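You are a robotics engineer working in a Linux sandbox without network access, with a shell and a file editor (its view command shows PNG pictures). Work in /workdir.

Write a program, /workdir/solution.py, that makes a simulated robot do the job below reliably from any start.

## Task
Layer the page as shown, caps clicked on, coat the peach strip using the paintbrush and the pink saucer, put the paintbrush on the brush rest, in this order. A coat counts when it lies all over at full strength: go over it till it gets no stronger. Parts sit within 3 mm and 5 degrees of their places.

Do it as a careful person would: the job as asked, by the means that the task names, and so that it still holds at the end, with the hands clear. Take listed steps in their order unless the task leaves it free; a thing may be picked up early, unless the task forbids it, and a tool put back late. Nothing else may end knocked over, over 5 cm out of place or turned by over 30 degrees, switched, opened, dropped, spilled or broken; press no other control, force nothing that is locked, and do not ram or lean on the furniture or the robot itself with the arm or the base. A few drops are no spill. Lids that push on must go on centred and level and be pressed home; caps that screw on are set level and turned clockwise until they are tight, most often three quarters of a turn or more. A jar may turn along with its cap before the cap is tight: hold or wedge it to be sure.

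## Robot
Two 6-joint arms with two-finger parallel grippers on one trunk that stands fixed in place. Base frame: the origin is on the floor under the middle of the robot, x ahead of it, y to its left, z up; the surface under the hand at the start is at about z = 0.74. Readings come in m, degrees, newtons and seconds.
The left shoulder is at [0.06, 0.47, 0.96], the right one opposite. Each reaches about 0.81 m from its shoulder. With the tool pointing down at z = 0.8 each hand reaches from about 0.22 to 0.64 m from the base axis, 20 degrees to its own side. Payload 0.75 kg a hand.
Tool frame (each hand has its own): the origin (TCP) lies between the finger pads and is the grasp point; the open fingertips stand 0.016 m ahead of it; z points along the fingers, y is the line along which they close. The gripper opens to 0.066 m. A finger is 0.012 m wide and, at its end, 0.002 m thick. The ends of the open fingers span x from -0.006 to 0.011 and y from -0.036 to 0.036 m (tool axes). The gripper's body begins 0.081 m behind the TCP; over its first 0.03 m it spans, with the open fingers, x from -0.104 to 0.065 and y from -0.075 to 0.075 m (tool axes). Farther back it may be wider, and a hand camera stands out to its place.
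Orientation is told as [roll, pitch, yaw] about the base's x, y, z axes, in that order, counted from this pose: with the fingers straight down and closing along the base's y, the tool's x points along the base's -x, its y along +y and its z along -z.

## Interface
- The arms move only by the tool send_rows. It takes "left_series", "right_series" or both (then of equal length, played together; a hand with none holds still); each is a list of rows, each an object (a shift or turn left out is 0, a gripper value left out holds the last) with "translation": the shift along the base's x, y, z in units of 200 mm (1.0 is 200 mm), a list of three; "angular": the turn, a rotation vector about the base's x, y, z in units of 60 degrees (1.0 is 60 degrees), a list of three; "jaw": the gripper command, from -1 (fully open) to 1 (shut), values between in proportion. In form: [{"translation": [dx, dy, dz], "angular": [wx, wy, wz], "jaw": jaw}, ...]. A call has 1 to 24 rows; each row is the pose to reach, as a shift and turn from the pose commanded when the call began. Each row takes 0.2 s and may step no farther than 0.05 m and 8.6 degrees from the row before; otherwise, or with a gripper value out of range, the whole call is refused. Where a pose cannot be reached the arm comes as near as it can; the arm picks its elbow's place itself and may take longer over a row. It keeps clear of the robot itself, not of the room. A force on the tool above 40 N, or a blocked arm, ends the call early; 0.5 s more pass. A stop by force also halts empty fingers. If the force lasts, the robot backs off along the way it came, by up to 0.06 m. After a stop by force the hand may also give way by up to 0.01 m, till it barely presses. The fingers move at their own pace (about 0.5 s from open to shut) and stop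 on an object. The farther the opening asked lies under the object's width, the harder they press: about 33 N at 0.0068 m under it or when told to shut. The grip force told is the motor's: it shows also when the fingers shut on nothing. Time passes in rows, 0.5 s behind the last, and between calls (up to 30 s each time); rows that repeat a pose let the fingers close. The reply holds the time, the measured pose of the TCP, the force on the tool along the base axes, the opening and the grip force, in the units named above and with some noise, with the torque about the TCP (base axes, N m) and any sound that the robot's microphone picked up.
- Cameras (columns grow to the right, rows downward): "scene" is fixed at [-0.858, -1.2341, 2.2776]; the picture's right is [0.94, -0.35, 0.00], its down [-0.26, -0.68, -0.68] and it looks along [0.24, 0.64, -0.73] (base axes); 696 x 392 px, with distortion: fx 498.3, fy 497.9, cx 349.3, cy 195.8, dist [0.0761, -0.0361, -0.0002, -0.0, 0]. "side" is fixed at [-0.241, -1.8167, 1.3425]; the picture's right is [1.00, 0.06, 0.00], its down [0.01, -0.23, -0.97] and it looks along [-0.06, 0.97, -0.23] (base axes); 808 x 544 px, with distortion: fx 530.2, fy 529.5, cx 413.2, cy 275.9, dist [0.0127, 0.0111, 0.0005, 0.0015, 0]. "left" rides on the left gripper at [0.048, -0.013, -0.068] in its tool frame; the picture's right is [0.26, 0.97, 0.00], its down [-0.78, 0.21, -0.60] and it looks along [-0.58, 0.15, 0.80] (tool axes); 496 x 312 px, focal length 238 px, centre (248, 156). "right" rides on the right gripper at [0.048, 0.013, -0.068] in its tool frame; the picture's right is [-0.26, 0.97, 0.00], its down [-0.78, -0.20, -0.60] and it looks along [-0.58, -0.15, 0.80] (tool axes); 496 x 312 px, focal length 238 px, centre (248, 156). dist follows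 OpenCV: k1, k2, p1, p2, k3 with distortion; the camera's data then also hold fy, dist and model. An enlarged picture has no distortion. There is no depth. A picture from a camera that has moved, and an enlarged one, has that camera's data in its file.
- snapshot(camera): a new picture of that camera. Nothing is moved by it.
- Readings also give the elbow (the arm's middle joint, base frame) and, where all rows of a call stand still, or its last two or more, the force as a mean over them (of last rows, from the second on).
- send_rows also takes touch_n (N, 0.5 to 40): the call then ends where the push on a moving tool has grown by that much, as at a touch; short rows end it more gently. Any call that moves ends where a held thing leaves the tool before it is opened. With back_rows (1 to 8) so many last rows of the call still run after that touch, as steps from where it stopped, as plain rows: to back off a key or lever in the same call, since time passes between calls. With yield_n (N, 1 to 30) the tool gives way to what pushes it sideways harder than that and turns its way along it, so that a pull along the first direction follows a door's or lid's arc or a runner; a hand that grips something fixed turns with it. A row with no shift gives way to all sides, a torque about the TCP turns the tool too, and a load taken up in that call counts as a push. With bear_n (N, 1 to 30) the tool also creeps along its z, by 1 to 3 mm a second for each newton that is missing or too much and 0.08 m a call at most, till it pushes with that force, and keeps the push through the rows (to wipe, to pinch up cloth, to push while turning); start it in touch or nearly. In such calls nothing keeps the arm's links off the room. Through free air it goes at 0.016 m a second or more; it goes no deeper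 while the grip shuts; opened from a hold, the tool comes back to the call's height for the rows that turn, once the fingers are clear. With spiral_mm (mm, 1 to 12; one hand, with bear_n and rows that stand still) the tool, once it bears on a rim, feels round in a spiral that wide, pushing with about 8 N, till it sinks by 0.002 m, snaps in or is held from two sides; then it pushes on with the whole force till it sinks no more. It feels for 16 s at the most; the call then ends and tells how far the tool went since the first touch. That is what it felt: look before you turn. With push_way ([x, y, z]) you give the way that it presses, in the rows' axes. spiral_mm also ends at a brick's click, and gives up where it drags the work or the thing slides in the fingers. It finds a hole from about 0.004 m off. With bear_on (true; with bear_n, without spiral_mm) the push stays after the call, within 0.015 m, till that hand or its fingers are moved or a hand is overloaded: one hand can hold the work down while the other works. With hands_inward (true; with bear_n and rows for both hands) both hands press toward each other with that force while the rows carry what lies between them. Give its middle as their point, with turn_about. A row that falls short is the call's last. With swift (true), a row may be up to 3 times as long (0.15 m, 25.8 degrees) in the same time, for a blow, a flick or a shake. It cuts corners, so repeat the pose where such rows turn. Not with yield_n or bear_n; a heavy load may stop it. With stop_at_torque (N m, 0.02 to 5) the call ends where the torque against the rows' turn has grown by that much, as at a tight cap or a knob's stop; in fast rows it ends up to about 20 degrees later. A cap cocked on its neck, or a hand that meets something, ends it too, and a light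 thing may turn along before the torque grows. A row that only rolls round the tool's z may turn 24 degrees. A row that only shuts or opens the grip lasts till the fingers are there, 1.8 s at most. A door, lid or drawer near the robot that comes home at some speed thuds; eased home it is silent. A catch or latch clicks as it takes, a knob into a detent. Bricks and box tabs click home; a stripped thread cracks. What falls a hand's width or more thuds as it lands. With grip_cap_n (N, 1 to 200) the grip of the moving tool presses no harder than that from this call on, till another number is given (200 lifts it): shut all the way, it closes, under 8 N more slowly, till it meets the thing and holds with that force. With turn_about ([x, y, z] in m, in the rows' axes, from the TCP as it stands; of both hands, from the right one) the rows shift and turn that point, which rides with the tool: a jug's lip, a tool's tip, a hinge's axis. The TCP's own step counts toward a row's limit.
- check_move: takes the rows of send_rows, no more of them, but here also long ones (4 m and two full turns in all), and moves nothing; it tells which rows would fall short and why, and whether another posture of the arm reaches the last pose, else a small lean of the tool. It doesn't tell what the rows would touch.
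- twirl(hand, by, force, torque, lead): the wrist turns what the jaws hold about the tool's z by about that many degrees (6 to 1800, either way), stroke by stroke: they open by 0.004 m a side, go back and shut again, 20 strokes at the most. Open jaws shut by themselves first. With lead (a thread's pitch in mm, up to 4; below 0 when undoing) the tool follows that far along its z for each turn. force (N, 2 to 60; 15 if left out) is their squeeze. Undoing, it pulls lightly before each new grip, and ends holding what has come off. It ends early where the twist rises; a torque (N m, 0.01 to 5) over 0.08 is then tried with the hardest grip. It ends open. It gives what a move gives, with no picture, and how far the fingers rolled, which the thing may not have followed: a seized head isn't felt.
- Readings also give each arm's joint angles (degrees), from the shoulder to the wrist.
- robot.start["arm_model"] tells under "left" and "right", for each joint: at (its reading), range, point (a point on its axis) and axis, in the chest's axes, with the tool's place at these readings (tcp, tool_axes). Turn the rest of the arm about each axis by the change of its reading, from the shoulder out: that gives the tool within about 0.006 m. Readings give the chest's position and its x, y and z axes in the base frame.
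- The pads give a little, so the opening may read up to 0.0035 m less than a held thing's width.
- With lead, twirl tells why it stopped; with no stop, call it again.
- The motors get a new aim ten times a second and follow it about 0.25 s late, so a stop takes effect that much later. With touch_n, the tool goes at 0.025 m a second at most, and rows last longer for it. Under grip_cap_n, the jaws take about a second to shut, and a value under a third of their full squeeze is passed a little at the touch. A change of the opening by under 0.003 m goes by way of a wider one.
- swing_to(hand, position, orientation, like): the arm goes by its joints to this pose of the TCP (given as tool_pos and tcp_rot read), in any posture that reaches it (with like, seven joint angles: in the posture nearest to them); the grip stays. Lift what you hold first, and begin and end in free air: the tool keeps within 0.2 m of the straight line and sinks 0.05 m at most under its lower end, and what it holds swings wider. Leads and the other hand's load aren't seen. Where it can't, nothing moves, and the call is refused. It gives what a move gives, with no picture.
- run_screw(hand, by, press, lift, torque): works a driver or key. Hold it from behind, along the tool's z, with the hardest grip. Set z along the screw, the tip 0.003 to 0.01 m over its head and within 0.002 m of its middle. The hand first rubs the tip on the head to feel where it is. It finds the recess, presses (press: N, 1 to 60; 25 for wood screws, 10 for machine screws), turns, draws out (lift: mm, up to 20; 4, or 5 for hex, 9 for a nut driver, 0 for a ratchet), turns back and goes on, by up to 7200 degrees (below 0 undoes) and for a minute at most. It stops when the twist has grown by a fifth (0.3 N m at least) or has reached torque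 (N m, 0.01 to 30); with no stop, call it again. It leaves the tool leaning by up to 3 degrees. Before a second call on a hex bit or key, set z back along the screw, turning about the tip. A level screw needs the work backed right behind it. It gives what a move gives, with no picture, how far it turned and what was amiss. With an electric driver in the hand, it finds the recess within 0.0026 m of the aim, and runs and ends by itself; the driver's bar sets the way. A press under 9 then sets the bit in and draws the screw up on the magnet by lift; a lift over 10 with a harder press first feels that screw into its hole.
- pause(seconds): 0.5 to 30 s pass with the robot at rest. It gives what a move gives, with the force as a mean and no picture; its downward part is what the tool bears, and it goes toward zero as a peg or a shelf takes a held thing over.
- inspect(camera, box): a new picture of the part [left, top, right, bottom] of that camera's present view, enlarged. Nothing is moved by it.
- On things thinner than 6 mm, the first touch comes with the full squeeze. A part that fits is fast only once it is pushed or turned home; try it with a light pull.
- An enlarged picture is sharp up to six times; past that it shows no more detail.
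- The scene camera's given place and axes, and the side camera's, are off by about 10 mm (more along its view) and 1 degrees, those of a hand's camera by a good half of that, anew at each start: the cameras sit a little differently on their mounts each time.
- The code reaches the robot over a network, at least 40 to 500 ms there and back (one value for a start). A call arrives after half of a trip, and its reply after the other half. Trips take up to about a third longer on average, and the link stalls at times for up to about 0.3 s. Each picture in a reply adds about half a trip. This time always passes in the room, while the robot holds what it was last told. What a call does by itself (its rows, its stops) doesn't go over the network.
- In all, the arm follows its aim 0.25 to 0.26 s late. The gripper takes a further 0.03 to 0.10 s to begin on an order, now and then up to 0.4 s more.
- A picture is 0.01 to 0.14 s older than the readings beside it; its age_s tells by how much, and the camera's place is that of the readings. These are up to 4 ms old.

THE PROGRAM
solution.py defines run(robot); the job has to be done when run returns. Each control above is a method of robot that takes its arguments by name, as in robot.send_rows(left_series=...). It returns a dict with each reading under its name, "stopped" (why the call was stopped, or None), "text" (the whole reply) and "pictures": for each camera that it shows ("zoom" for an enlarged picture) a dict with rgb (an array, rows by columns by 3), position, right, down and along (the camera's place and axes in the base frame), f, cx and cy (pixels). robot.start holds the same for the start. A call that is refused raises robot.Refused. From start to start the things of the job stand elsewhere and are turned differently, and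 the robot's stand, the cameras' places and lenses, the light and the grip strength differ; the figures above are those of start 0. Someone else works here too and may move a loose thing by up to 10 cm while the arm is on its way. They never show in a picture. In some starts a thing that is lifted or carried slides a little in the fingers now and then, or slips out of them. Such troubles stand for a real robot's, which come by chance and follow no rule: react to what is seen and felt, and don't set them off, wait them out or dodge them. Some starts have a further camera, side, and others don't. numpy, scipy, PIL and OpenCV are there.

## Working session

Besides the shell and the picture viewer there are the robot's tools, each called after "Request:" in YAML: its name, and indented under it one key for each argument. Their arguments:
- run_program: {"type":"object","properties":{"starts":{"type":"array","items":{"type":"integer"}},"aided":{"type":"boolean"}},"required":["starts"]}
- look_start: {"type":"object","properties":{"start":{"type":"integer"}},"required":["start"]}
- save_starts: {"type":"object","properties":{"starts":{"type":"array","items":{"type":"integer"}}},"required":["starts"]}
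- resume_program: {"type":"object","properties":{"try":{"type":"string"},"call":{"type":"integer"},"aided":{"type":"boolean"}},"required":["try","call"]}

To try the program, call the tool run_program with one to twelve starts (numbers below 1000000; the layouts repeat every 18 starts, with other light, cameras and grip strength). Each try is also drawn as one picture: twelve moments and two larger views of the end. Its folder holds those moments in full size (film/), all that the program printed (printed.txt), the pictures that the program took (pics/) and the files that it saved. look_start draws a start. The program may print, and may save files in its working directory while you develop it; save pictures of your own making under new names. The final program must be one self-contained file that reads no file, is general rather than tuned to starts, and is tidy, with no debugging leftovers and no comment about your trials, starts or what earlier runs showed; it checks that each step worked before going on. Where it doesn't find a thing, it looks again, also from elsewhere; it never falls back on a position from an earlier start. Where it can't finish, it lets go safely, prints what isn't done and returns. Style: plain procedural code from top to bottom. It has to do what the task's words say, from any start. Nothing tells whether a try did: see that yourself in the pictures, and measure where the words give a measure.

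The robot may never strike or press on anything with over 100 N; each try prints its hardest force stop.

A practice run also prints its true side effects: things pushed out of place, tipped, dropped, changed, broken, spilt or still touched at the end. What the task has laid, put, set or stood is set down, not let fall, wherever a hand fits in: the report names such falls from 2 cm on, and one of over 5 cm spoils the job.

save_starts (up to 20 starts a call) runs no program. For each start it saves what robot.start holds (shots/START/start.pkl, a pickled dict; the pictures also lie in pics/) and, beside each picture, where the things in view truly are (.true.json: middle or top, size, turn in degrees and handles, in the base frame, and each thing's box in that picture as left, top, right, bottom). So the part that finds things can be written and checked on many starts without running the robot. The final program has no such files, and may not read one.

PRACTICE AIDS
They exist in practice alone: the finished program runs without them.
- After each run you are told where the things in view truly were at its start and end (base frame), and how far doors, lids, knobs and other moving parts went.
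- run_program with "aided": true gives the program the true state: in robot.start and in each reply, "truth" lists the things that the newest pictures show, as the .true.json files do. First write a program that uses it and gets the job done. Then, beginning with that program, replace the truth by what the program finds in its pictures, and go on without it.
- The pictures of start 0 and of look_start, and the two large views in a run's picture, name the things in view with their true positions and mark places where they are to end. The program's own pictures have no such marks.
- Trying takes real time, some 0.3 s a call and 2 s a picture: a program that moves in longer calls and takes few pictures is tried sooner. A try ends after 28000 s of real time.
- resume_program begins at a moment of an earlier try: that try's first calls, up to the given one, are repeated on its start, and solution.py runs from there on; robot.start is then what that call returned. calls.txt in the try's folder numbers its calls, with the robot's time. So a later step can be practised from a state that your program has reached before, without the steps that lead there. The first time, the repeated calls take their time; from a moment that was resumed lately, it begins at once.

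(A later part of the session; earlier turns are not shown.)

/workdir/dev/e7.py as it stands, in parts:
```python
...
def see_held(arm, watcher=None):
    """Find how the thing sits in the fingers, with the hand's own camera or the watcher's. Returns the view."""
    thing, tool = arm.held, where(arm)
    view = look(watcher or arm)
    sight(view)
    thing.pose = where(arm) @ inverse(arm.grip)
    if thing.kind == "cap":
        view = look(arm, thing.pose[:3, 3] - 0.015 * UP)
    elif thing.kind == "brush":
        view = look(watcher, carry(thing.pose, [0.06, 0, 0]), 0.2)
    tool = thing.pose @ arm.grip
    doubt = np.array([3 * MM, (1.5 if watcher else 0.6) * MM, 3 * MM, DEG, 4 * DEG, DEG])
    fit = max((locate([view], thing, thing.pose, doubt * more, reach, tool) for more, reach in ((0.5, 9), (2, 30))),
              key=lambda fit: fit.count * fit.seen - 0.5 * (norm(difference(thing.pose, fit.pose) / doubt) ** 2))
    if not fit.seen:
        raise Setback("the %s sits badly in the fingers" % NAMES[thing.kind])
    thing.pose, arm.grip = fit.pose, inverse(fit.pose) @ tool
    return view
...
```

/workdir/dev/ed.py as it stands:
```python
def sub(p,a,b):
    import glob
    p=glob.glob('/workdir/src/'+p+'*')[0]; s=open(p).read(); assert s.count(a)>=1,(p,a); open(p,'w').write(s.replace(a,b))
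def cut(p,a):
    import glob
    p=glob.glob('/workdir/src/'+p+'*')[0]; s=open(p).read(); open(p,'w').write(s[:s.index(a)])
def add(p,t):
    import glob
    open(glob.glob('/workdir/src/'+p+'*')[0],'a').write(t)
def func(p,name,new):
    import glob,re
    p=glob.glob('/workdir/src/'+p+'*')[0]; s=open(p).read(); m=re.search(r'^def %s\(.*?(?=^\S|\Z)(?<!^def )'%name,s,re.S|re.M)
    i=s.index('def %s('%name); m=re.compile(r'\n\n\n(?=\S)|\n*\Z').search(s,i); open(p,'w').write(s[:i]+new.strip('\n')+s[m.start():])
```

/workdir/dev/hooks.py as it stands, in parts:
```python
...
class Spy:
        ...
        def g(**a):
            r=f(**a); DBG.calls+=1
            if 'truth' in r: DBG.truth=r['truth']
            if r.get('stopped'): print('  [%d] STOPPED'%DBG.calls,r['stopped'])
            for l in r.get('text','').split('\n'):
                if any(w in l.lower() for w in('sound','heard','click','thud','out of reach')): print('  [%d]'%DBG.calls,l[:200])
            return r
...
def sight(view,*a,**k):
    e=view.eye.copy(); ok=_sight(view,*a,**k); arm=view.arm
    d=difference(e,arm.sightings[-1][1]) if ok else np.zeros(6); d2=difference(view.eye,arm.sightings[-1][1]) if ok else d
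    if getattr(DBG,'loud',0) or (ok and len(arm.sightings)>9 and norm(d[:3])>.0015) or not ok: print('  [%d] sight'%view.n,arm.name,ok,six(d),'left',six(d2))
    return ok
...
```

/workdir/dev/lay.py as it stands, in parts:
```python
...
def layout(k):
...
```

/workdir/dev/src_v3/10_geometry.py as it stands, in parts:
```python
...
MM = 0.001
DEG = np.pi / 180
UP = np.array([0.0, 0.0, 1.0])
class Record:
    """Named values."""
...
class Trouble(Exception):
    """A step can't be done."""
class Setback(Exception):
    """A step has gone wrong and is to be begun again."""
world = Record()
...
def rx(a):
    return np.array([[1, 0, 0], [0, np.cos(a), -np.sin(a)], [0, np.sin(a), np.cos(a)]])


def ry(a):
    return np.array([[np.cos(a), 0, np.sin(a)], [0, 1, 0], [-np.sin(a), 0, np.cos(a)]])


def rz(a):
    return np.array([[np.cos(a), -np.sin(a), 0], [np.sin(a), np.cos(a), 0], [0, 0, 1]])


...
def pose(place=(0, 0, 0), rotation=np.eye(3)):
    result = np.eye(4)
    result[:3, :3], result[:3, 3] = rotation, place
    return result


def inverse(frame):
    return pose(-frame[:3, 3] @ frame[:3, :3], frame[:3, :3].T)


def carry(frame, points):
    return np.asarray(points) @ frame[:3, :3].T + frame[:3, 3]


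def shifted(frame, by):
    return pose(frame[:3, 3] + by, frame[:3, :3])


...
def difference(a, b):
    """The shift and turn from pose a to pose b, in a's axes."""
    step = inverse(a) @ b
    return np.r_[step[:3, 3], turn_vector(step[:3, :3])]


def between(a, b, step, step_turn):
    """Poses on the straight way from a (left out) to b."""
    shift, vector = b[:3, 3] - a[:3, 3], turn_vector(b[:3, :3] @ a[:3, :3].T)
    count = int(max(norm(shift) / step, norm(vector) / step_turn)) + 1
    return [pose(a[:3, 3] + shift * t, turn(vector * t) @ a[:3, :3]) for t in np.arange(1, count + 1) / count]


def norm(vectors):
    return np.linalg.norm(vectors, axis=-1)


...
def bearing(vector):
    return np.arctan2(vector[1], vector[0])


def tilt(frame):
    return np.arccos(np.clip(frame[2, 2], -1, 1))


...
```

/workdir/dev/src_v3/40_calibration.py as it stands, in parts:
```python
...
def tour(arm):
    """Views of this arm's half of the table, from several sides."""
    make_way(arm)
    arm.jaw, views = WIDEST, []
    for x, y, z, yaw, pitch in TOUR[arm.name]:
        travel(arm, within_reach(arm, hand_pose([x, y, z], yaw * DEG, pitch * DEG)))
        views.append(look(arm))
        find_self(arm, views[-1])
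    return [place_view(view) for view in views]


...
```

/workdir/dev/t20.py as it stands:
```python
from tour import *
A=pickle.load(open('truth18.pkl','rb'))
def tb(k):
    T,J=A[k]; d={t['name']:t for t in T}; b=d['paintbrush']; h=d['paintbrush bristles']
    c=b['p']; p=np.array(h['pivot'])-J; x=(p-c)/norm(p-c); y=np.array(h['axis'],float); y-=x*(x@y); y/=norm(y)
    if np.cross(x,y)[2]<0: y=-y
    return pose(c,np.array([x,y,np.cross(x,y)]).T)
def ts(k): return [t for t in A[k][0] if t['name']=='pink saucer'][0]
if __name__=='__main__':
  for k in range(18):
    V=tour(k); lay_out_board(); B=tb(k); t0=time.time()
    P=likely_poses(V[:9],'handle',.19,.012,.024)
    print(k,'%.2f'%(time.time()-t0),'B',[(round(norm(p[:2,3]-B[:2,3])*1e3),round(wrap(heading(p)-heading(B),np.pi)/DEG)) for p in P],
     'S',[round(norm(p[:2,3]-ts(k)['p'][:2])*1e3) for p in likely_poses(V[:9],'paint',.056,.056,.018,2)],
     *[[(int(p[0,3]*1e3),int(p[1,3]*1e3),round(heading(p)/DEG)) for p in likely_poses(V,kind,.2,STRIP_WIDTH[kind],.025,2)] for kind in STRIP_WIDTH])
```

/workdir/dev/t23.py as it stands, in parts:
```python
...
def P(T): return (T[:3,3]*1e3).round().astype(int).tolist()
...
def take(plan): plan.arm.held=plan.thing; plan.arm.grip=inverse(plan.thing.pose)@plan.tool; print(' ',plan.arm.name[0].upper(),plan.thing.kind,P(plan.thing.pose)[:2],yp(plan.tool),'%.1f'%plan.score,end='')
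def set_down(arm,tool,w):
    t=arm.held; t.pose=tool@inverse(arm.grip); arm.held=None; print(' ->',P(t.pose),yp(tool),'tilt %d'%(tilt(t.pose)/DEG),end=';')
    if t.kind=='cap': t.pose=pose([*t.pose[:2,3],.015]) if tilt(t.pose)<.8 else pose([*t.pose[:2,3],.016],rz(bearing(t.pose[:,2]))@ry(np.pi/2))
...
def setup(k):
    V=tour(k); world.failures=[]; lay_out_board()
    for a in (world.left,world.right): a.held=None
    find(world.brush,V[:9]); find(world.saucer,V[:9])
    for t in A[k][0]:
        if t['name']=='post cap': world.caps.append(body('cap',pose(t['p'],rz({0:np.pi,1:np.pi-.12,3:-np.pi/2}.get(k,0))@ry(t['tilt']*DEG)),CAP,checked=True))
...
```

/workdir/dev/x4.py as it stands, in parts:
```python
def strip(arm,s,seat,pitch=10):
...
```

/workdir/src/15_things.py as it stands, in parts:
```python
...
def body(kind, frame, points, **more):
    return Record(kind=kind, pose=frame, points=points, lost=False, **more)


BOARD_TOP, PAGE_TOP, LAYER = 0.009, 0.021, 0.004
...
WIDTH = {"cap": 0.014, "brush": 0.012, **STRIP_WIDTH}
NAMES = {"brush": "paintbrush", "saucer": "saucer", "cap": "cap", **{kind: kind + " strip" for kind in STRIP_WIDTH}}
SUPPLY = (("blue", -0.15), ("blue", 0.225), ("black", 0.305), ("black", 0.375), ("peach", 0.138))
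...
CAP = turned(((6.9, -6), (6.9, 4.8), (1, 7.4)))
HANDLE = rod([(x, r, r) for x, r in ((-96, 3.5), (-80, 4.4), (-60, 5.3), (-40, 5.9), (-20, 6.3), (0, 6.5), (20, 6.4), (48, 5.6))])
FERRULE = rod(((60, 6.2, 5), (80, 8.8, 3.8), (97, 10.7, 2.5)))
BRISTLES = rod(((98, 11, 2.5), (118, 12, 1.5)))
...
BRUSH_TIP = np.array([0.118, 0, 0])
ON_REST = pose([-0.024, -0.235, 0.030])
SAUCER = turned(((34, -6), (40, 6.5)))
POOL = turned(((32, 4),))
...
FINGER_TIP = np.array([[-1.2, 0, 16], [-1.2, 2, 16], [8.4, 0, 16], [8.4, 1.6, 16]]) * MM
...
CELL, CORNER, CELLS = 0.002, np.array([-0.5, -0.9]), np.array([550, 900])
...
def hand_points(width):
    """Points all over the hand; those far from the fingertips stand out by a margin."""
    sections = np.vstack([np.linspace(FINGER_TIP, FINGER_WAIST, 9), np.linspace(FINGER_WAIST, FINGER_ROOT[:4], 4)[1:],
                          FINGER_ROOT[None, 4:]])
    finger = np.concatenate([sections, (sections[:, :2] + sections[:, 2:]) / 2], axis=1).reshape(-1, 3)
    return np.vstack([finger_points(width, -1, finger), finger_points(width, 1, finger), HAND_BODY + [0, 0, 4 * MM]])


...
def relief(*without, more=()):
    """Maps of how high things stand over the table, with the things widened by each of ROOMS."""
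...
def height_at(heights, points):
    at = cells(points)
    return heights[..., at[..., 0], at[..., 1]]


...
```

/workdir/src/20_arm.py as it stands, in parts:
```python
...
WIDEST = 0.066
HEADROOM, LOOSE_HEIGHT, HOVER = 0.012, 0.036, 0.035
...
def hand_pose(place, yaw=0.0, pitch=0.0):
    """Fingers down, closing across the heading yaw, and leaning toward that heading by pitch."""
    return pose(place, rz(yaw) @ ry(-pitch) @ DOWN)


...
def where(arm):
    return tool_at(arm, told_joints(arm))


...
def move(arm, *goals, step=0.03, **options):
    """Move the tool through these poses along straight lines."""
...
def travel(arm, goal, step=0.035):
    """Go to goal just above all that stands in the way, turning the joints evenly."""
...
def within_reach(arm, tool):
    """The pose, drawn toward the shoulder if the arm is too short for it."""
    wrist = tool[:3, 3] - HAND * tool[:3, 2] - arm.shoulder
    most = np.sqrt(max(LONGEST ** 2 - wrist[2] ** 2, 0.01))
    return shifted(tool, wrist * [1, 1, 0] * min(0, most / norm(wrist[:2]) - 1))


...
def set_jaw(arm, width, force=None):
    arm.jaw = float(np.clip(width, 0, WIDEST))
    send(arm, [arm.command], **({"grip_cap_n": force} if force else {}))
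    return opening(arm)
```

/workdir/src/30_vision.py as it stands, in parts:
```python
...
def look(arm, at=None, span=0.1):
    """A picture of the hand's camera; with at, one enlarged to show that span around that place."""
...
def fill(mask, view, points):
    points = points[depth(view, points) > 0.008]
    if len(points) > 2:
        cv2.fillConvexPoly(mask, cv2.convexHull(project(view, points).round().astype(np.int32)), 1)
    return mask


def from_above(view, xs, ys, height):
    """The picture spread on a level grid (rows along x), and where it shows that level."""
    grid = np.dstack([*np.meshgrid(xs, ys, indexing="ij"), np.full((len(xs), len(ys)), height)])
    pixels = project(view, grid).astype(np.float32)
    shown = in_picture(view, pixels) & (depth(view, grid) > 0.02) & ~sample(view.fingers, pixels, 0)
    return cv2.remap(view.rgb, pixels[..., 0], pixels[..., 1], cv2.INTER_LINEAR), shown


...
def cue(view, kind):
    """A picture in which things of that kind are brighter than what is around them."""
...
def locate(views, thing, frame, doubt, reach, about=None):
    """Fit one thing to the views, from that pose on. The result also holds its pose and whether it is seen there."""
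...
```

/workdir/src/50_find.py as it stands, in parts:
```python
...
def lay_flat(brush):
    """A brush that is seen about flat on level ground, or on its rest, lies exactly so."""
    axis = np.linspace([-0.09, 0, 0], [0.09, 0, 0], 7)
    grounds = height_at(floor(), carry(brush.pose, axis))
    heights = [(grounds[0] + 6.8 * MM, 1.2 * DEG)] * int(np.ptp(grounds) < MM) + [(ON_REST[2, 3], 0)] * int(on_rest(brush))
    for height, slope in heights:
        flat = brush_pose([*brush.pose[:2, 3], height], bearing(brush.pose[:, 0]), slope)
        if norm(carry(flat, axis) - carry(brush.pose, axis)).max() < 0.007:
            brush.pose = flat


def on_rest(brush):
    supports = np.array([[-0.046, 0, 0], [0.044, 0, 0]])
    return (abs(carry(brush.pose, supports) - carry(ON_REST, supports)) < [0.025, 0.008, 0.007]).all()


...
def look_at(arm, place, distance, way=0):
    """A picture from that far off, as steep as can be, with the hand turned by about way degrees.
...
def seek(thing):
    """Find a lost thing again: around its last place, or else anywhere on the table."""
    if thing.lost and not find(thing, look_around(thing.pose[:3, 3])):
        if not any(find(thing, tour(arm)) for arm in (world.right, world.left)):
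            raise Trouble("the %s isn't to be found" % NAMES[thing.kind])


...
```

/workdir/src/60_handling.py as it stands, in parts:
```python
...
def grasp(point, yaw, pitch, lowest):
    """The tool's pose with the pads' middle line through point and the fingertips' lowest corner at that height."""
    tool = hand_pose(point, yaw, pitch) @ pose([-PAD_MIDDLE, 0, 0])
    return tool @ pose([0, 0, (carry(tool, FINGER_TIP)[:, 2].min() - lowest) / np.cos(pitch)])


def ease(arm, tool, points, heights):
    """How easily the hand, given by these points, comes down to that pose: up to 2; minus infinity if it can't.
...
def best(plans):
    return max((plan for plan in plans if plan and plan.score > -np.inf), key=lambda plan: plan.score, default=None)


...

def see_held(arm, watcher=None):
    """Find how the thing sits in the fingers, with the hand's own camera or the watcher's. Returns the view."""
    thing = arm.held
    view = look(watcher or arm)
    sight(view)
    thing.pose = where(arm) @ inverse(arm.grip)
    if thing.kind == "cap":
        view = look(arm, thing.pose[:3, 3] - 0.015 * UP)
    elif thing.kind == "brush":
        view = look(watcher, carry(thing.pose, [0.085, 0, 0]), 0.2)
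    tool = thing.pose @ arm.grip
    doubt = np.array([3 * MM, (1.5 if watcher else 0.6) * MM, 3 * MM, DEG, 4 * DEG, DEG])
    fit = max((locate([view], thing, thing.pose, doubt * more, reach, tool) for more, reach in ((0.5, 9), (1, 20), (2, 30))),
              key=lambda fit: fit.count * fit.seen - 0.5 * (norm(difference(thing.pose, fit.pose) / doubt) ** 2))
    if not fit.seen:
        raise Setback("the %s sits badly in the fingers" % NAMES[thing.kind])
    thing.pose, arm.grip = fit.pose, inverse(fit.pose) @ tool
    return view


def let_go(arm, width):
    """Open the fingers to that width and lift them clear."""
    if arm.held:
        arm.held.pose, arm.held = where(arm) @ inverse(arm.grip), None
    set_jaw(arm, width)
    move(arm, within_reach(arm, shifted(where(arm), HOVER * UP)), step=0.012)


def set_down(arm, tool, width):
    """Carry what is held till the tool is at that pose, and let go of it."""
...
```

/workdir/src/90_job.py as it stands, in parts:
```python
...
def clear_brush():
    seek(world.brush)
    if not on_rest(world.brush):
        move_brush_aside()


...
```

```bash
cd /workdir/dev; python3 - <<'E'
from lay import *
for k in range(18):
    L=layout(k); g=lambda n:([t for t in L if t['name']==n]+[dict(centre=[0,0,0])])[0]; J=np.array(g('journal with brass posts')['centre']); J[2]=.74
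    b,h,s=g('paintbrush'),g('paintbrush bristles'),g('pink saucer')
    print(k,J[:2],'brush',((b['centre']-J)*1e3).round(),b.get('yaw'),b.get('tilt'),h.get('axis'),'saucer',((s['centre']-J)*1e3).round(),s.get('tilt'),len([t for t in L if t['name']=='post cap']))
E
```

```text
0 [0.44 0.05] brush [  74. -242.   29.] 171.0 3 [-0.15, -0.99, 0.01] saucer [  56. -430.   13.] 14 6
1 [0.49 0.  ] brush [ -23. -235.   30.] 0.0 1 [0.0, 1.0, 0.0] saucer [  85. -388.   15.] 0 6
2 [0.49 0.  ] brush [ -89. -204.   24.] -145.0 9 [0.57, -0.82, 0.05] saucer [ 126. -378.   15.] 0 6
3 [0.54 0.05] brush [ -23. -237.   16.] -36.0 1 None saucer [ 125. -349.   15.] 0 4
4 [ 0.54 -0.05] brush [ -23. -235.   30.] 0.0 1 None saucer [ 142. -328.   15.] 0 6
5 [0.49 0.1 ] brush [  83. -245.   16.] -141.0 1 [0.62, -0.78, 0.0] saucer [  32. -435.   12.] 12 5
6 [0.49 0.  ] brush [ -41. -259.   21.] 94.0 6 [-1.0, -0.06, -0.01] saucer [ 106. -290.   15.] 0 6
7 [0.44 0.  ] brush [  67. -237.   28.] -178.0 3 [0.04, -1.0, 0.0] saucer [  96. -257.   15.] 0 5
8 [0.44 0.05] brush [  69. -227.   24.] 2.0 8 None saucer [  83. -364.   15.] 0 6
9 [0.44 0.1 ] brush [  40. -197.   28.] -91.0 9 None saucer [ 103. -358.   15.] 0 6
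10 [0.49 0.1 ] brush [ -23. -235.   30.] 0.0 1 None saucer [ -49. -510.    6.] 0 6
11 [0.49 0.05] brush [ -23. -235.   30.] 0.0 1 None saucer [ -24. -367.   15.] 0 6
12 [0.49 0.  ] brush [-113. -250.   21.] 50.0 14 [-0.76, 0.61, 0.22] saucer [ 135. -353.   15.] 0 6
13 [0.54 0.15] brush [ -58. -210.   28.] -38.0 8 [0.61, 0.78, -0.13] saucer [  33. -352.   15.] 0 5
14 [0.44 0.15] brush [ -23. -235.   30.] 0.0 1 None saucer [  68. -389.   15.] 0 6
15 [ 0.44 -0.05] brush [  37. -204.   27.] -88.0 8 None saucer [  94. -376.   15.] 0 6
16 [0.49 0.05] brush [  84. -242.   21.] 125.0 9 [-0.82, -0.57, -0.12] saucer [  10. -441.   12.] 10 6
17 [ 0.44 -0.05] brush [-126. -266.   16.] 102.0 1 [-0.98, -0.2, 0.0] saucer [  68. -362.   15.] 0 5
```

```bash
cd /workdir; cp -r src dev/src_v4; cat > src/85_brush.py <<'E'


# ---------------------------------------------------------------- the brush

PAINT_TOP, PAINT_HALF, STROKE_END = PAGE_TOP + 3 * LAYER, (0.074, 0.023), 0.06
BRUSH_OPENING, BRUSH_RELEASE = 0.03, 0.022
SHALLOW, DEEP = (6 * MM, 4.5 * MM), (12 * MM, 10.5 * MM, 9 * MM)


def brush_pose(place, yaw, slope=0.0):
    return pose(place, rz(yaw) @ ry(slope))


def level_brush(frame):
    return brush_pose(frame[:3, 3], bearing(frame[:, 0]), -np.arcsin(frame[2, 0]))


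def rolled(grip, degrees):
    """The grip, rolled about the handle."""
    return pose(rotation=rx(degrees * DEG)) @ grip


def roll_of(grip):
    return np.arctan2(grip[2, 1], abs(grip[1, 1])) * np.sign(grip[1, 1]) / DEG


def brush_grips(xs, pitches, depths, ways=(1,)):
    """Poses of the tool in the brush's frame; pitches are counted toward the bristles, from across the handle."""
    return [Record(tool=grasp(np.array([x, 0, 0]), (way < 0) * np.pi, way * pitch * DEG, -below), x=x, pitch=pitch, score=100 * below)
            for x, pitch, below, way in product(xs, pitches, depths, ways)]


def rate_grips(frame, grips, heights):
    """Plans to take a brush that lies at that pose, one for each of these grips that can be had."""
    plans, points = [], hand_points(BRUSH_OPENING)
    for grip in grips:
        tool = level_brush(frame) @ grip.tool
        score = grip.score + ease(world.right, tool, points, heights)
        plans.append(Record(score=score, arm=world.right, thing=world.brush, tool=tool, width=BRUSH_OPENING, grip=grip))
    return sorted((plan for plan in plans if plan.score > -np.inf), key=lambda plan: -plan.score)


def plan_laying(frame, grip, heights):
    """The best pose of the tool to lay the brush there, so nearly flat that it settles flat; None if there is none."""
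    plans, points = [], hand_points(BRUSH_RELEASE)
    for askew, drop in product((0, 0.3, 0.6), (1, 2.5, 4, 7)):
        tool = shifted(frame @ rolled(grip, -askew * roll_of(grip)), drop * MM * UP)
        plans.append(Record(score=ease(world.right, tool, points, heights) - askew - drop / 5, tool=tool))
    return best(plans)


def lay_brush(frame):
    arm = world.right
    plan = plan_laying(frame, arm.grip, relief(world.brush))
    if not plan:
        raise Setback("the paintbrush has shifted in the fingers")
    set_down(arm, plan.tool, BRUSH_RELEASE)
    see_brush()


def see_brush():
    """Find the brush anew from above."""
    brush = world.brush
    view = look_at(world.right, brush.pose[:3, 3], 0.22)
    fit = locate([view], brush, level_brush(brush.pose), np.r_[4 * MM, 3 * MM, MM, 5 * DEG, 2 * DEG, 3 * DEG], 9)
    brush.pose, brush.lost = fit.pose, not fit.seen
    lay_flat(brush)
    seek(brush)


def carrying_grips(heights):
    """Grips with which the brush can be taken from level ground and laid across the empty supports of a strip."""
    grips = brush_grips((0.015, 0, -0.015, -0.076), (15, 30, 45), SHALLOW)
    for grip in grips:
        layings = [plan_laying(ON_SUPPORTS, rolled(grip.tool, roll), heights) for roll in (-30, 30)]
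        grip.score += min(laying.score if laying else -3 for laying in layings) - 12 * abs(grip.x - 0.005)
    return [grip for grip in grips if plan_laying(ON_SUPPORTS, grip.tool, heights)]


def clear_places(heights):
    """Poses in which the brush would lie flat, with a score for how far it is from all else."""
    bare = [cv2.distanceTransform(np.uint8(abs(heights[0] - ground) < MM), cv2.DIST_L2, 3) * CELL for ground in (BOARD_TOP, 0)]
    places = []
    for x, y, yaw in product(np.arange(-0.08, 0.101, 0.02), np.arange(-0.54, -0.19, 0.015), range(-45, 106, 15)):
        for ground, clearances in zip((BOARD_TOP, 0), bare):
            frame = brush_pose([x, y, ground + 6.5 * MM], yaw * DEG)
            ends = carry(frame, np.linspace([-0.096, 0, 0], BRUSH_TIP, 12))
            clearance = height_at(clearances, ends).min()
            if clearance > 0.014 and abs(ends[:, 0]).max() < 0.17 and ends[:, 1].min() > -0.56:
                places.append((min(clearance, 0.04) * 60, frame))
    return sorted(places, key=lambda pair: -pair[0])


def move_brush_aside():
    """Lay the brush flat on a clear spot."""
    brush, arm = world.brush, world.right
    seek(brush)
    grips = brush_grips((0.015, 0, 0.03, -0.02, 0.045, -0.04), (0, 15, -15, 30, -30), (7.5 * MM, *SHALLOW), (1, -1))
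    for grip in grips:
        grip.score -= 15 * abs(grip.x - 0.015) + abs(grip.pitch) / 40 + 0.4 * grip.score
    heights, points, plans = relief(brush), hand_points(BRUSH_OPENING), []
    takes = rate_grips(brush.pose, grips, heights)[:10]
    later_grips = sorted(carrying_grips(relief(brush, *world.strips, *world.caps)), key=lambda grip: -grip.score)[:6]
    for clear, frame in clear_places(heights)[:80]:
        for later, plan in product(rate_grips(frame, later_grips, heights)[:1], takes):
            goal = frame @ plan.grip.tool
            goal = shifted(goal, max(1.5 * MM, frame[2, 3] - 5.5 * MM - carry(goal, FINGER_TIP)[:, 2].min()) * UP)
            plans.append(Record(score=plan.score + clear + later.score + ease(arm, goal, points, heights), take=plan, goal=goal))
    plan = best(plans)
    if not plan:
        raise Trouble("the paintbrush can't be gripped")
    take(plan.take)
    set_down(arm, plan.goal, BRUSH_OPENING)
    see_brush()
E
cat > src/87_paint.py <<'E'


# ---------------------------------------------------------------- painting

def aim_brush(place, grip, yaws, slopes, heights):
    """The best pose of the brush's tip, pressed lightly on that place, with the tool's pose as seen from the tip."""
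    aims, hold = [], pose(-BRUSH_TIP) @ grip
    points = np.vstack([hand_points(WIDTH["brush"]), carry(inverse(grip), np.vstack([HANDLE, FERRULE]))])
    for yaw, slope in product(yaws, slopes):
        tip = brush_pose(place - 0.011 * np.sin(slope * DEG) * UP, yaw * DEG, slope * DEG)
        score = ease(world.right, tip @ hold, points, heights) - abs(yaw - yaws[0]) / 150 - abs(slope - slopes[0]) / 25
        aims.append(Record(score=score, tip=tip, hold=hold))
    return best(aims)


def stroke_ends(grip, heights):
    """The aims of the brush at the far and the near end of a stroke; None for one that is out of reach."""
    return [aim_brush(np.array([x, 0, PAINT_TOP]), grip, yaws, (35, 30, 25), heights)
            for x, yaws in ((STROKE_END, (50, 40, 60, 30, 70)), (-STROKE_END, (70, 80, 60, 90, 50)))]


def painting_grips(heights):
    """Deep grips with which the strip is in reach and the brush can be laid on its rest, whichever way the handle rolls."""
    grips = brush_grips((0, -0.015, -0.076), (45, 38), DEEP)
    for grip, roll in product(grips, (-30, 30)):
        tool = rolled(grip.tool, roll)
        needs = [stroke_ends(tool, heights)[0], plan_laying(ON_REST, tool, heights)]
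        grip.score += sum(need.score if need else -5 for need in needs) / 2 + 4 * grip.x
    return [grip for grip in grips if grip.score > max(grip.score for grip in grips) - 1.5]


def take_for_painting():
    """Take the brush deep between the fingers. For that it has to lie high: on its rest, or else on the supports."""
    brush = world.brush
    for _ in range(6):
        seek(brush)
        heights, flat = relief(brush), abs(brush.pose[2, 2]) > np.cos(15 * DEG)
        plan = flat and best(rate_grips(brush.pose, painting_grips(heights), heights))
        if plan:
            return take(plan)
        plan = flat and best(rate_grips(brush.pose, carrying_grips(heights), heights))
        if plan:
            take(plan)
            show_brush()
            lay_brush(ON_SUPPORTS)
        else:
            move_brush_aside()
    raise Trouble("the paintbrush can't be gripped for painting")


def watch_page():
    """Bring the left hand to where its camera sees the whole page and what is held beside it."""
    arm = world.left
    post = within_reach(arm, hand_pose([0, 0.24, 0.22], -90 * DEG, 8 * DEG))
    if norm(where(arm)[:3, 3] - post[:3, 3]) > 0.02:
        arm.jaw = WIDEST
        travel(arm, post)


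def show_brush():
    """Let the left camera find how the brush sits in the fingers. Returns whether there is paint on the bristles.

    The handle has six sides, and under load it rolls till two of them lie against the pads.
    """
    arm = world.right
    unrolled = rolled(arm.grip, -roll_of(arm.grip))
    travel(arm, within_reach(arm, brush_pose([0.03, -0.11, 0.06], 30 * DEG, 25 * DEG) @ pose(-BRUSH_TIP) @ arm.grip))
    watch_page()
    view = see_held(arm, world.left, [rolled(unrolled, roll) for roll in (0, -30, 30)])
    inside = fill(np.zeros(view.fingers.shape, np.uint8), view, carry(world.brush.pose, BRISTLES)) > 0
    return np.sum(cue(view, "paint")[inside] > 30) > 0.25 * inside.sum()


def shades():
    """How light the coat is, patch by patch, against the bare ends of the strip; rows run along the strip."""
    view = look(world.left, [0, 0, PAINT_TOP], 0.26)
    xs, ys = (np.arange(MM / 2 - half, half, MM) for half in PAINT_HALF)
    coated, bare = (from_above(view, along, ys, PAINT_TOP)[0][..., 1] for along in (xs, np.r_[-0.097:-0.078:MM, 0.078:0.097:MM]))
    return cv2.resize(coated, (4, 12), interpolation=cv2.INTER_AREA) / np.percentile(bare, 65)


def dip(deeper):
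    """Work the bristles to and fro in the saucer."""
    arm, saucer = world.right, world.saucer
    seek(saucer)
    doubt = np.r_[4 * MM, 4 * MM, 0.2 * MM, 0.5 * DEG, 0.5 * DEG, 0.1 * DEG]
    fit = locate([look_at(arm, saucer.pose[:3, 3], 0.21)], saucer, saucer.pose, doubt, 13)
    saucer.pose, saucer.lost = fit.pose, not fit.seen
    seek(saucer)
    pool, outward = carry(saucer.pose, POOL).mean(0), bearing(saucer.pose[:3, 3] - arm.shoulder) / DEG
    yaws = outward + np.array([0, 25, -25, 50, -50, 75, -75])
    aim = aim_brush(pool + (MM - deeper) * UP, arm.grip, yaws, (40, 46, 34), relief(world.brush, saucer))
    if not aim:
        raise Trouble("the saucer is out of the brush's reach")
    across = np.cross(saucer.pose[:3, 2], rz(bearing(aim.tip[:, 0]))[:, 0])
    travel(arm, shifted(aim.tip @ aim.hold, 0.025 * UP))
    move(arm, *[shifted(aim.tip @ aim.hold, by * MM * across) for by in (0, 8, -8, 8, -8, 8, -8, 0)], step=0.009)
    move(arm, shifted(where(arm), HOVER * UP), step=0.012)


def stroke(deeper):
    """Brush to and fro along the strip."""
    arm = world.right
    ends = stroke_ends(arm.grip, relief(world.brush))
    if not all(ends):
        raise Setback("the paintbrush has shifted in the fingers")
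    far, near = (shifted(end.tip, -deeper * UP) for end in ends)
    tips, hold = [far], ends[0].hold
    for end, aside in ((near, 0), (far, -6), (near, -6), (near, 6), (far, 6), (far, 0), (near, 0)):
        tips += between(tips[-1], shifted(end, [0, aside * MM, 0]), 0.012, 5 * DEG)
    travel(arm, shifted(far @ hold, 0.02 * UP))
    move(arm, *[within_reach(arm, tip @ hold) for tip in tips], step=0.016)
    move(arm, shifted(where(arm), HOVER * UP), step=0.012)


def coat_strip():
    """Dip and brush till the coat is dark all along the strip and gets no stronger."""
    take_for_painting()
    show_brush()
    before, deeper = shades(), 0
    for _ in range(12):
        for extra in (0, 2 * MM, 4 * MM):
            dip(deeper / 2 + extra)
            if show_brush():
                break
        else:
            raise Setback("the paintbrush takes up no paint")
        stroke(deeper)
        show_brush()
        now = shades()
        if (before - now).max() < 0.05:
            if now[:, ::3].max() < 0.68:
                return
            deeper = min(deeper + 1.5 * MM, 6 * MM)
        before = now
    print("The coat may not be at full strength everywhere.")


def rest_brush():
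    """Lay the brush on its rest, and see that it lies there."""
    if not world.right.held:
        seek(world.brush)
        if on_rest(world.brush):
            return
        take_for_painting()
        show_brush()
    lay_brush(ON_REST)
    if not on_rest(world.brush):
        raise Setback("the paintbrush doesn't lie on its rest")
E
cd dev; python3 - <<'E'
from ed import *
sub('15','ON_REST = pose([-0.024, -0.235, 0.030])\n','ON_REST, ON_SUPPORTS = pose([-0.024, -0.235, 0.030]), pose([-0.008, SUPPLY[0][1], 0.0265])\n')
func('60','see_held','''
def see_held(arm, watcher=None, grips=None):
    """Find how the thing sits in the fingers, near one of these grips, with the hand's camera or the watcher's.

    Returns the view.
    """
    thing, tool = arm.held, where(arm)
    view = look(watcher or arm)
    sight(view)
    thing.pose = where(arm) @ inverse(arm.grip)
    if thing.kind == "cap":
        view = look(arm, thing.pose[:3, 3] - 0.015 * UP)
    elif thing.kind == "brush":
        view = look(watcher, carry(thing.pose, [0.085, 0, 0]), 0.2)
    tool, fits = thing.pose @ arm.grip, []
    doubt = np.array([3 * MM, (1.5 if watcher else 0.6) * MM, 3 * MM, DEG, 4 * DEG, DEG])
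    for grip, (more, reach) in product(grips or [arm.grip], ((0.5, 9), (1, 20), (2, 30))):
        fit = locate([view], thing, tool @ inverse(grip), doubt * more, reach, tool)
        fit.score = fit.count - 1.5 * norm(difference(tool, fit.moved @ tool) / doubt) ** 2
        fits += [fit] * fit.seen
    fit = best(fits)
    if not fit:
        raise Setback("the %s sits badly in the fingers" % NAMES[thing.kind])
    thing.pose, arm.grip = fit.pose, inverse(fit.pose) @ tool
    return view
'''.replace('thing, tool = arm.held, where(arm)','thing = arm.held').replace('[fit] * fit.seen','[fit] * int(fit.seen)'))
func('60','let_go','''
def let_go(arm, width):
    """Open the fingers to that width and draw them up and clear, along their pads."""
    if arm.held:
        arm.held.pose, arm.held = where(arm) @ inverse(arm.grip), None
    set_jaw(arm, width)
    across = where(arm)[:3, 1]
    move(arm, within_reach(arm, shifted(where(arm), HOVER * (UP - across[2] * across))), step=0.012)
''')
sub('50',"[(ON_REST[2, 3], 0)] * int(on_rest(brush))","[(seat[2, 3], 0) for seat in (ON_REST, ON_SUPPORTS) if lies_on(brush, seat)]")
func('50','on_rest','''
def lies_on(brush, seat):
    supports = np.array([[-0.046, 0, 0], [0.044, 0, 0]])
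    return (abs(carry(brush.pose, supports) - carry(seat, supports)) < [0.025, 0.008, 0.007]).all()
''')
sub('50','or on its rest, lies','its rest or the supports, lies')
sub('87','on_rest(world.brush)','lies_on(world.brush, ON_REST)'); sub('90','on_rest(world.brush)','lies_on(world.brush, ON_REST)')
sub('40','    arm.jaw, views = WIDEST, []\n','    arm.jaw, views = arm.jaw if arm.held else WIDEST, []\n')
E
cat > t30.py <<'E'
from t23 import *
def show_brush(): world.right.grip=rolled(world.right.grip,ROLL)
lib.show_brush=show_brush
for k in map(int,sys.argv[1:]) if sys.argv[1:] else range(18):
  for ROLL in (-30,30):
    setup(k); world.failures=[]; t0=time.time(); print('==',k,A[k][1],ROLL,end='')
    try:
        clear_brush(); print('%.1fs'%(time.time()-t0)); t0=time.time()
        world.strips=[]; world.caps=[body('cap',shifted(p.pose,.006*UP),CAP) for p in world.posts]
        take_for_painting(); show_brush(); g=world.right.grip; print(' grip',P(g),'%.1fs'%(time.time()-t0))
        print('   ends',[e and (round(bearing(e.tip[:,0])/DEG),round(tilt(e.tip)/DEG),round(float(e.score),1)) for e in stroke_ends(g,relief(world.brush))],end='')
        s=world.saucer; o=bearing(s.pose[:3,3]-world.right.shoulder)/DEG; e=aim_brush(carry(s.pose,POOL).mean(0),g,o+np.array([0,25,-25,50,-50,75,-75]),(40,46,34),relief(world.brush,s)); print(' dip',e and (round(bearing(e.tip[:,0])/DEG),round(tilt(e.tip)/DEG),round(float(e.score),1)),end='')
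        lay_brush(ON_REST); print()
    except (Trouble,Setback) as e: print('TROUBLE',e)
E
python3 t30.py 0 1 13 5 4 14 15
```

```text
== 0 [0.44 0.05 0.74] -30  R brush [75, -243] 171/3 2.5 -> [40, -525, 8] 15/0 tilt 2;0.7s
  R brush [40, -525] 15/15 3.4 -> [-8, -150, 28] 0/15 tilt 9;  R brush [-8, -150] 0/38 6.4 grip [0, 4, 4] 1.1s
   ends [(50, 35, 2.0), (70, 35, 2.0)] dip (12, 40, 2.0) -> [-24, -235, 31] 0/38 tilt 11;
== 0 [0.44 0.05 0.74] 30  R brush [75, -243] 171/3 2.5 -> [40, -525, 8] 15/0 tilt 2;1.1s
  R brush [40, -525] 15/15 3.4 -> [-8, -150, 28] 0/15 tilt 8;  R brush [-8, -150] 0/38 6.4 grip [0, -4, 5] 1.2s
   ends [(50, 35, 2.0), (70, 35, 2.0)] dip (12, 40, 2.0) -> [-24, -235, 31] 0/38 tilt 11;
== 1 [0.49 0.   0.74] -300.0s
  R brush [-23, -235] 0/45 6.0 grip [0, 3, 5] 0.5s
   ends [(50, 35, 2.0), (70, 35, 2.0)] dip (9, 40, 2.0) -> [-24, -235, 31] 0/45 tilt 9;
== 1 [0.49 0.   0.74] 300.0s
  R brush [-23, -235] 0/45 6.0 grip [0, -3, 5] 0.5s
   ends [(50, 35, 2.0), (70, 35, 2.0)] dip (9, 40, 2.0) -> [-24, -235, 32] 0/45 tilt 18;
== 13 [0.54 0.15 0.74] -30  R brush [-59, -209] 142/-13 1.5 -> [0, -495, 8] 165/-15 tilt 6;0.7s
  R brush [0, -495] -15/45 2.6 -> [-8, -150, 28] 0/45 tilt 7;  R brush [-8, -150] 0/45 5.5 grip [-76, 3, 4] 1.1s
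   ends [(60, 25, 1.5), (70, 35, 2.0)] dip (28, 40, 2.0) -> [-24, -235, 31] 0/45 tilt 11;
== 13 [0.54 0.15 0.74] 30  R brush [-59, -209] 142/-13 1.5 -> [0, -495, 8] 165/-15 tilt 6;1.0s
  R brush [0, -495] -15/45 2.6 -> [-8, -150, 27] 0/45 tilt 10;  R brush [-8, -150] 0/45 5.5 grip [-76, -3, 4] 1.0s
   ends [(40, 25, 1.5), (70, 30, 1.7)] dip (28, 40, 2.0) -> [-24, -235, 31] 0/45 tilt 24;
== 5 [0.49 0.1  0.74] -30  R brush [84, -245] 39/15 2.0 -> [-20, -330, 17] 165/15 tilt 4;0.8s
  R brush [-20, -330] -15/45 3.7 -> [-8, -150, 28] 0/45 tilt 0;  R brush [-8, -150] 0/45 6.1 grip [-76, 3, 5] 1.1s
   ends [(50, 35, 2.0), (70, 35, 2.0)] dip (17, 40, 2.0) -> [-24, -235, 31] 0/45 tilt 0;
== 5 [0.49 0.1  0.74] 30  R brush [84, -245] 39/15 2.0 -> [-20, -330, 17] 165/15 tilt 4;0.8s
  R brush [-20, -330] -15/45 3.7 -> [-8, -150, 27] 0/45 tilt 10;  R brush [-8, -150] 0/45 6.1 grip [-76, -3, 4] 1.2s
   ends [(50, 35, 2.0), (70, 35, 2.0)] dip (17, 40, 2.0) -> [-24, -235, 31] 0/45 tilt 24;
== 4 [ 0.54 -0.05  0.74] -300.0s
  R brush [-23, -235] 0/38 6.3 grip [0, 3, 5] 0.4s
   ends [(50, 35, 2.0), (70, 35, 2.0)] dip (8, 40, 2.0) -> [-24, -235, 31] 0/38 tilt 0;
== 4 [ 0.54 -0.05  0.74] 300.0s
  R brush [-23, -235] 0/38 6.3 grip [0, -3, 5] 0.4s
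   ends [(30, 35, 1.9), (70, 35, 2.0)] dip (8, 40, 2.0) -> [-24, -235, 31] 0/38 tilt 0;
== 14 [0.44 0.15 0.74] -300.0s
  R brush [-24, -235] 0/45 6.0 grip [0, 3, 5] 0.4s
   ends [(70, 25, 1.4), (70, 35, 2.0)] dip (27, 40, 2.0) -> [-24, -235, 31] 0/45 tilt 9;
== 14 [0.44 0.15 0.74] 300.0s
  R brush [-24, -235] 0/45 6.0 grip [0, -3, 5] 0.4s
   ends [(40, 25, 1.5), (70, 30, 1.8)] dip (27, 40, 2.0) -> [-24, -235, 31] 0/45 tilt 18;
== 15 [ 0.44 -0.05  0.74] -30  R brush [38, -203] -88/-8 1.7 -> [40, -525, 8] 15/0 tilt 0;0.8s
  R brush [40, -525] 15/15 4.0 -> [-8, -150, 28] 0/15 tilt 0;  R brush [-8, -150] 0/45 5.8 grip [-76, 3, 5] 1.1s
   ends [(50, 35, 2.0), (70, 35, 2.0)] dip (5, 40, 2.0) -> [-24, -235, 31] 0/45 tilt 8;
== 15 [ 0.44 -0.05  0.74] 30  R brush [38, -203] -88/-8 1.7 -> [40, -525, 8] 15/0 tilt 0;0.9s
  R brush [40, -525] 15/15 4.0 -> [-8, -150, 28] 0/15 tilt 0;  R brush [-8, -150] 0/45 5.8 grip [-76, -3, 5] 1.1s
   ends [(50, 35, 2.0), (70, 35, 2.0)] dip (5, 40, 2.0) -> [-24, -235, 31] 0/45 tilt 8;
```

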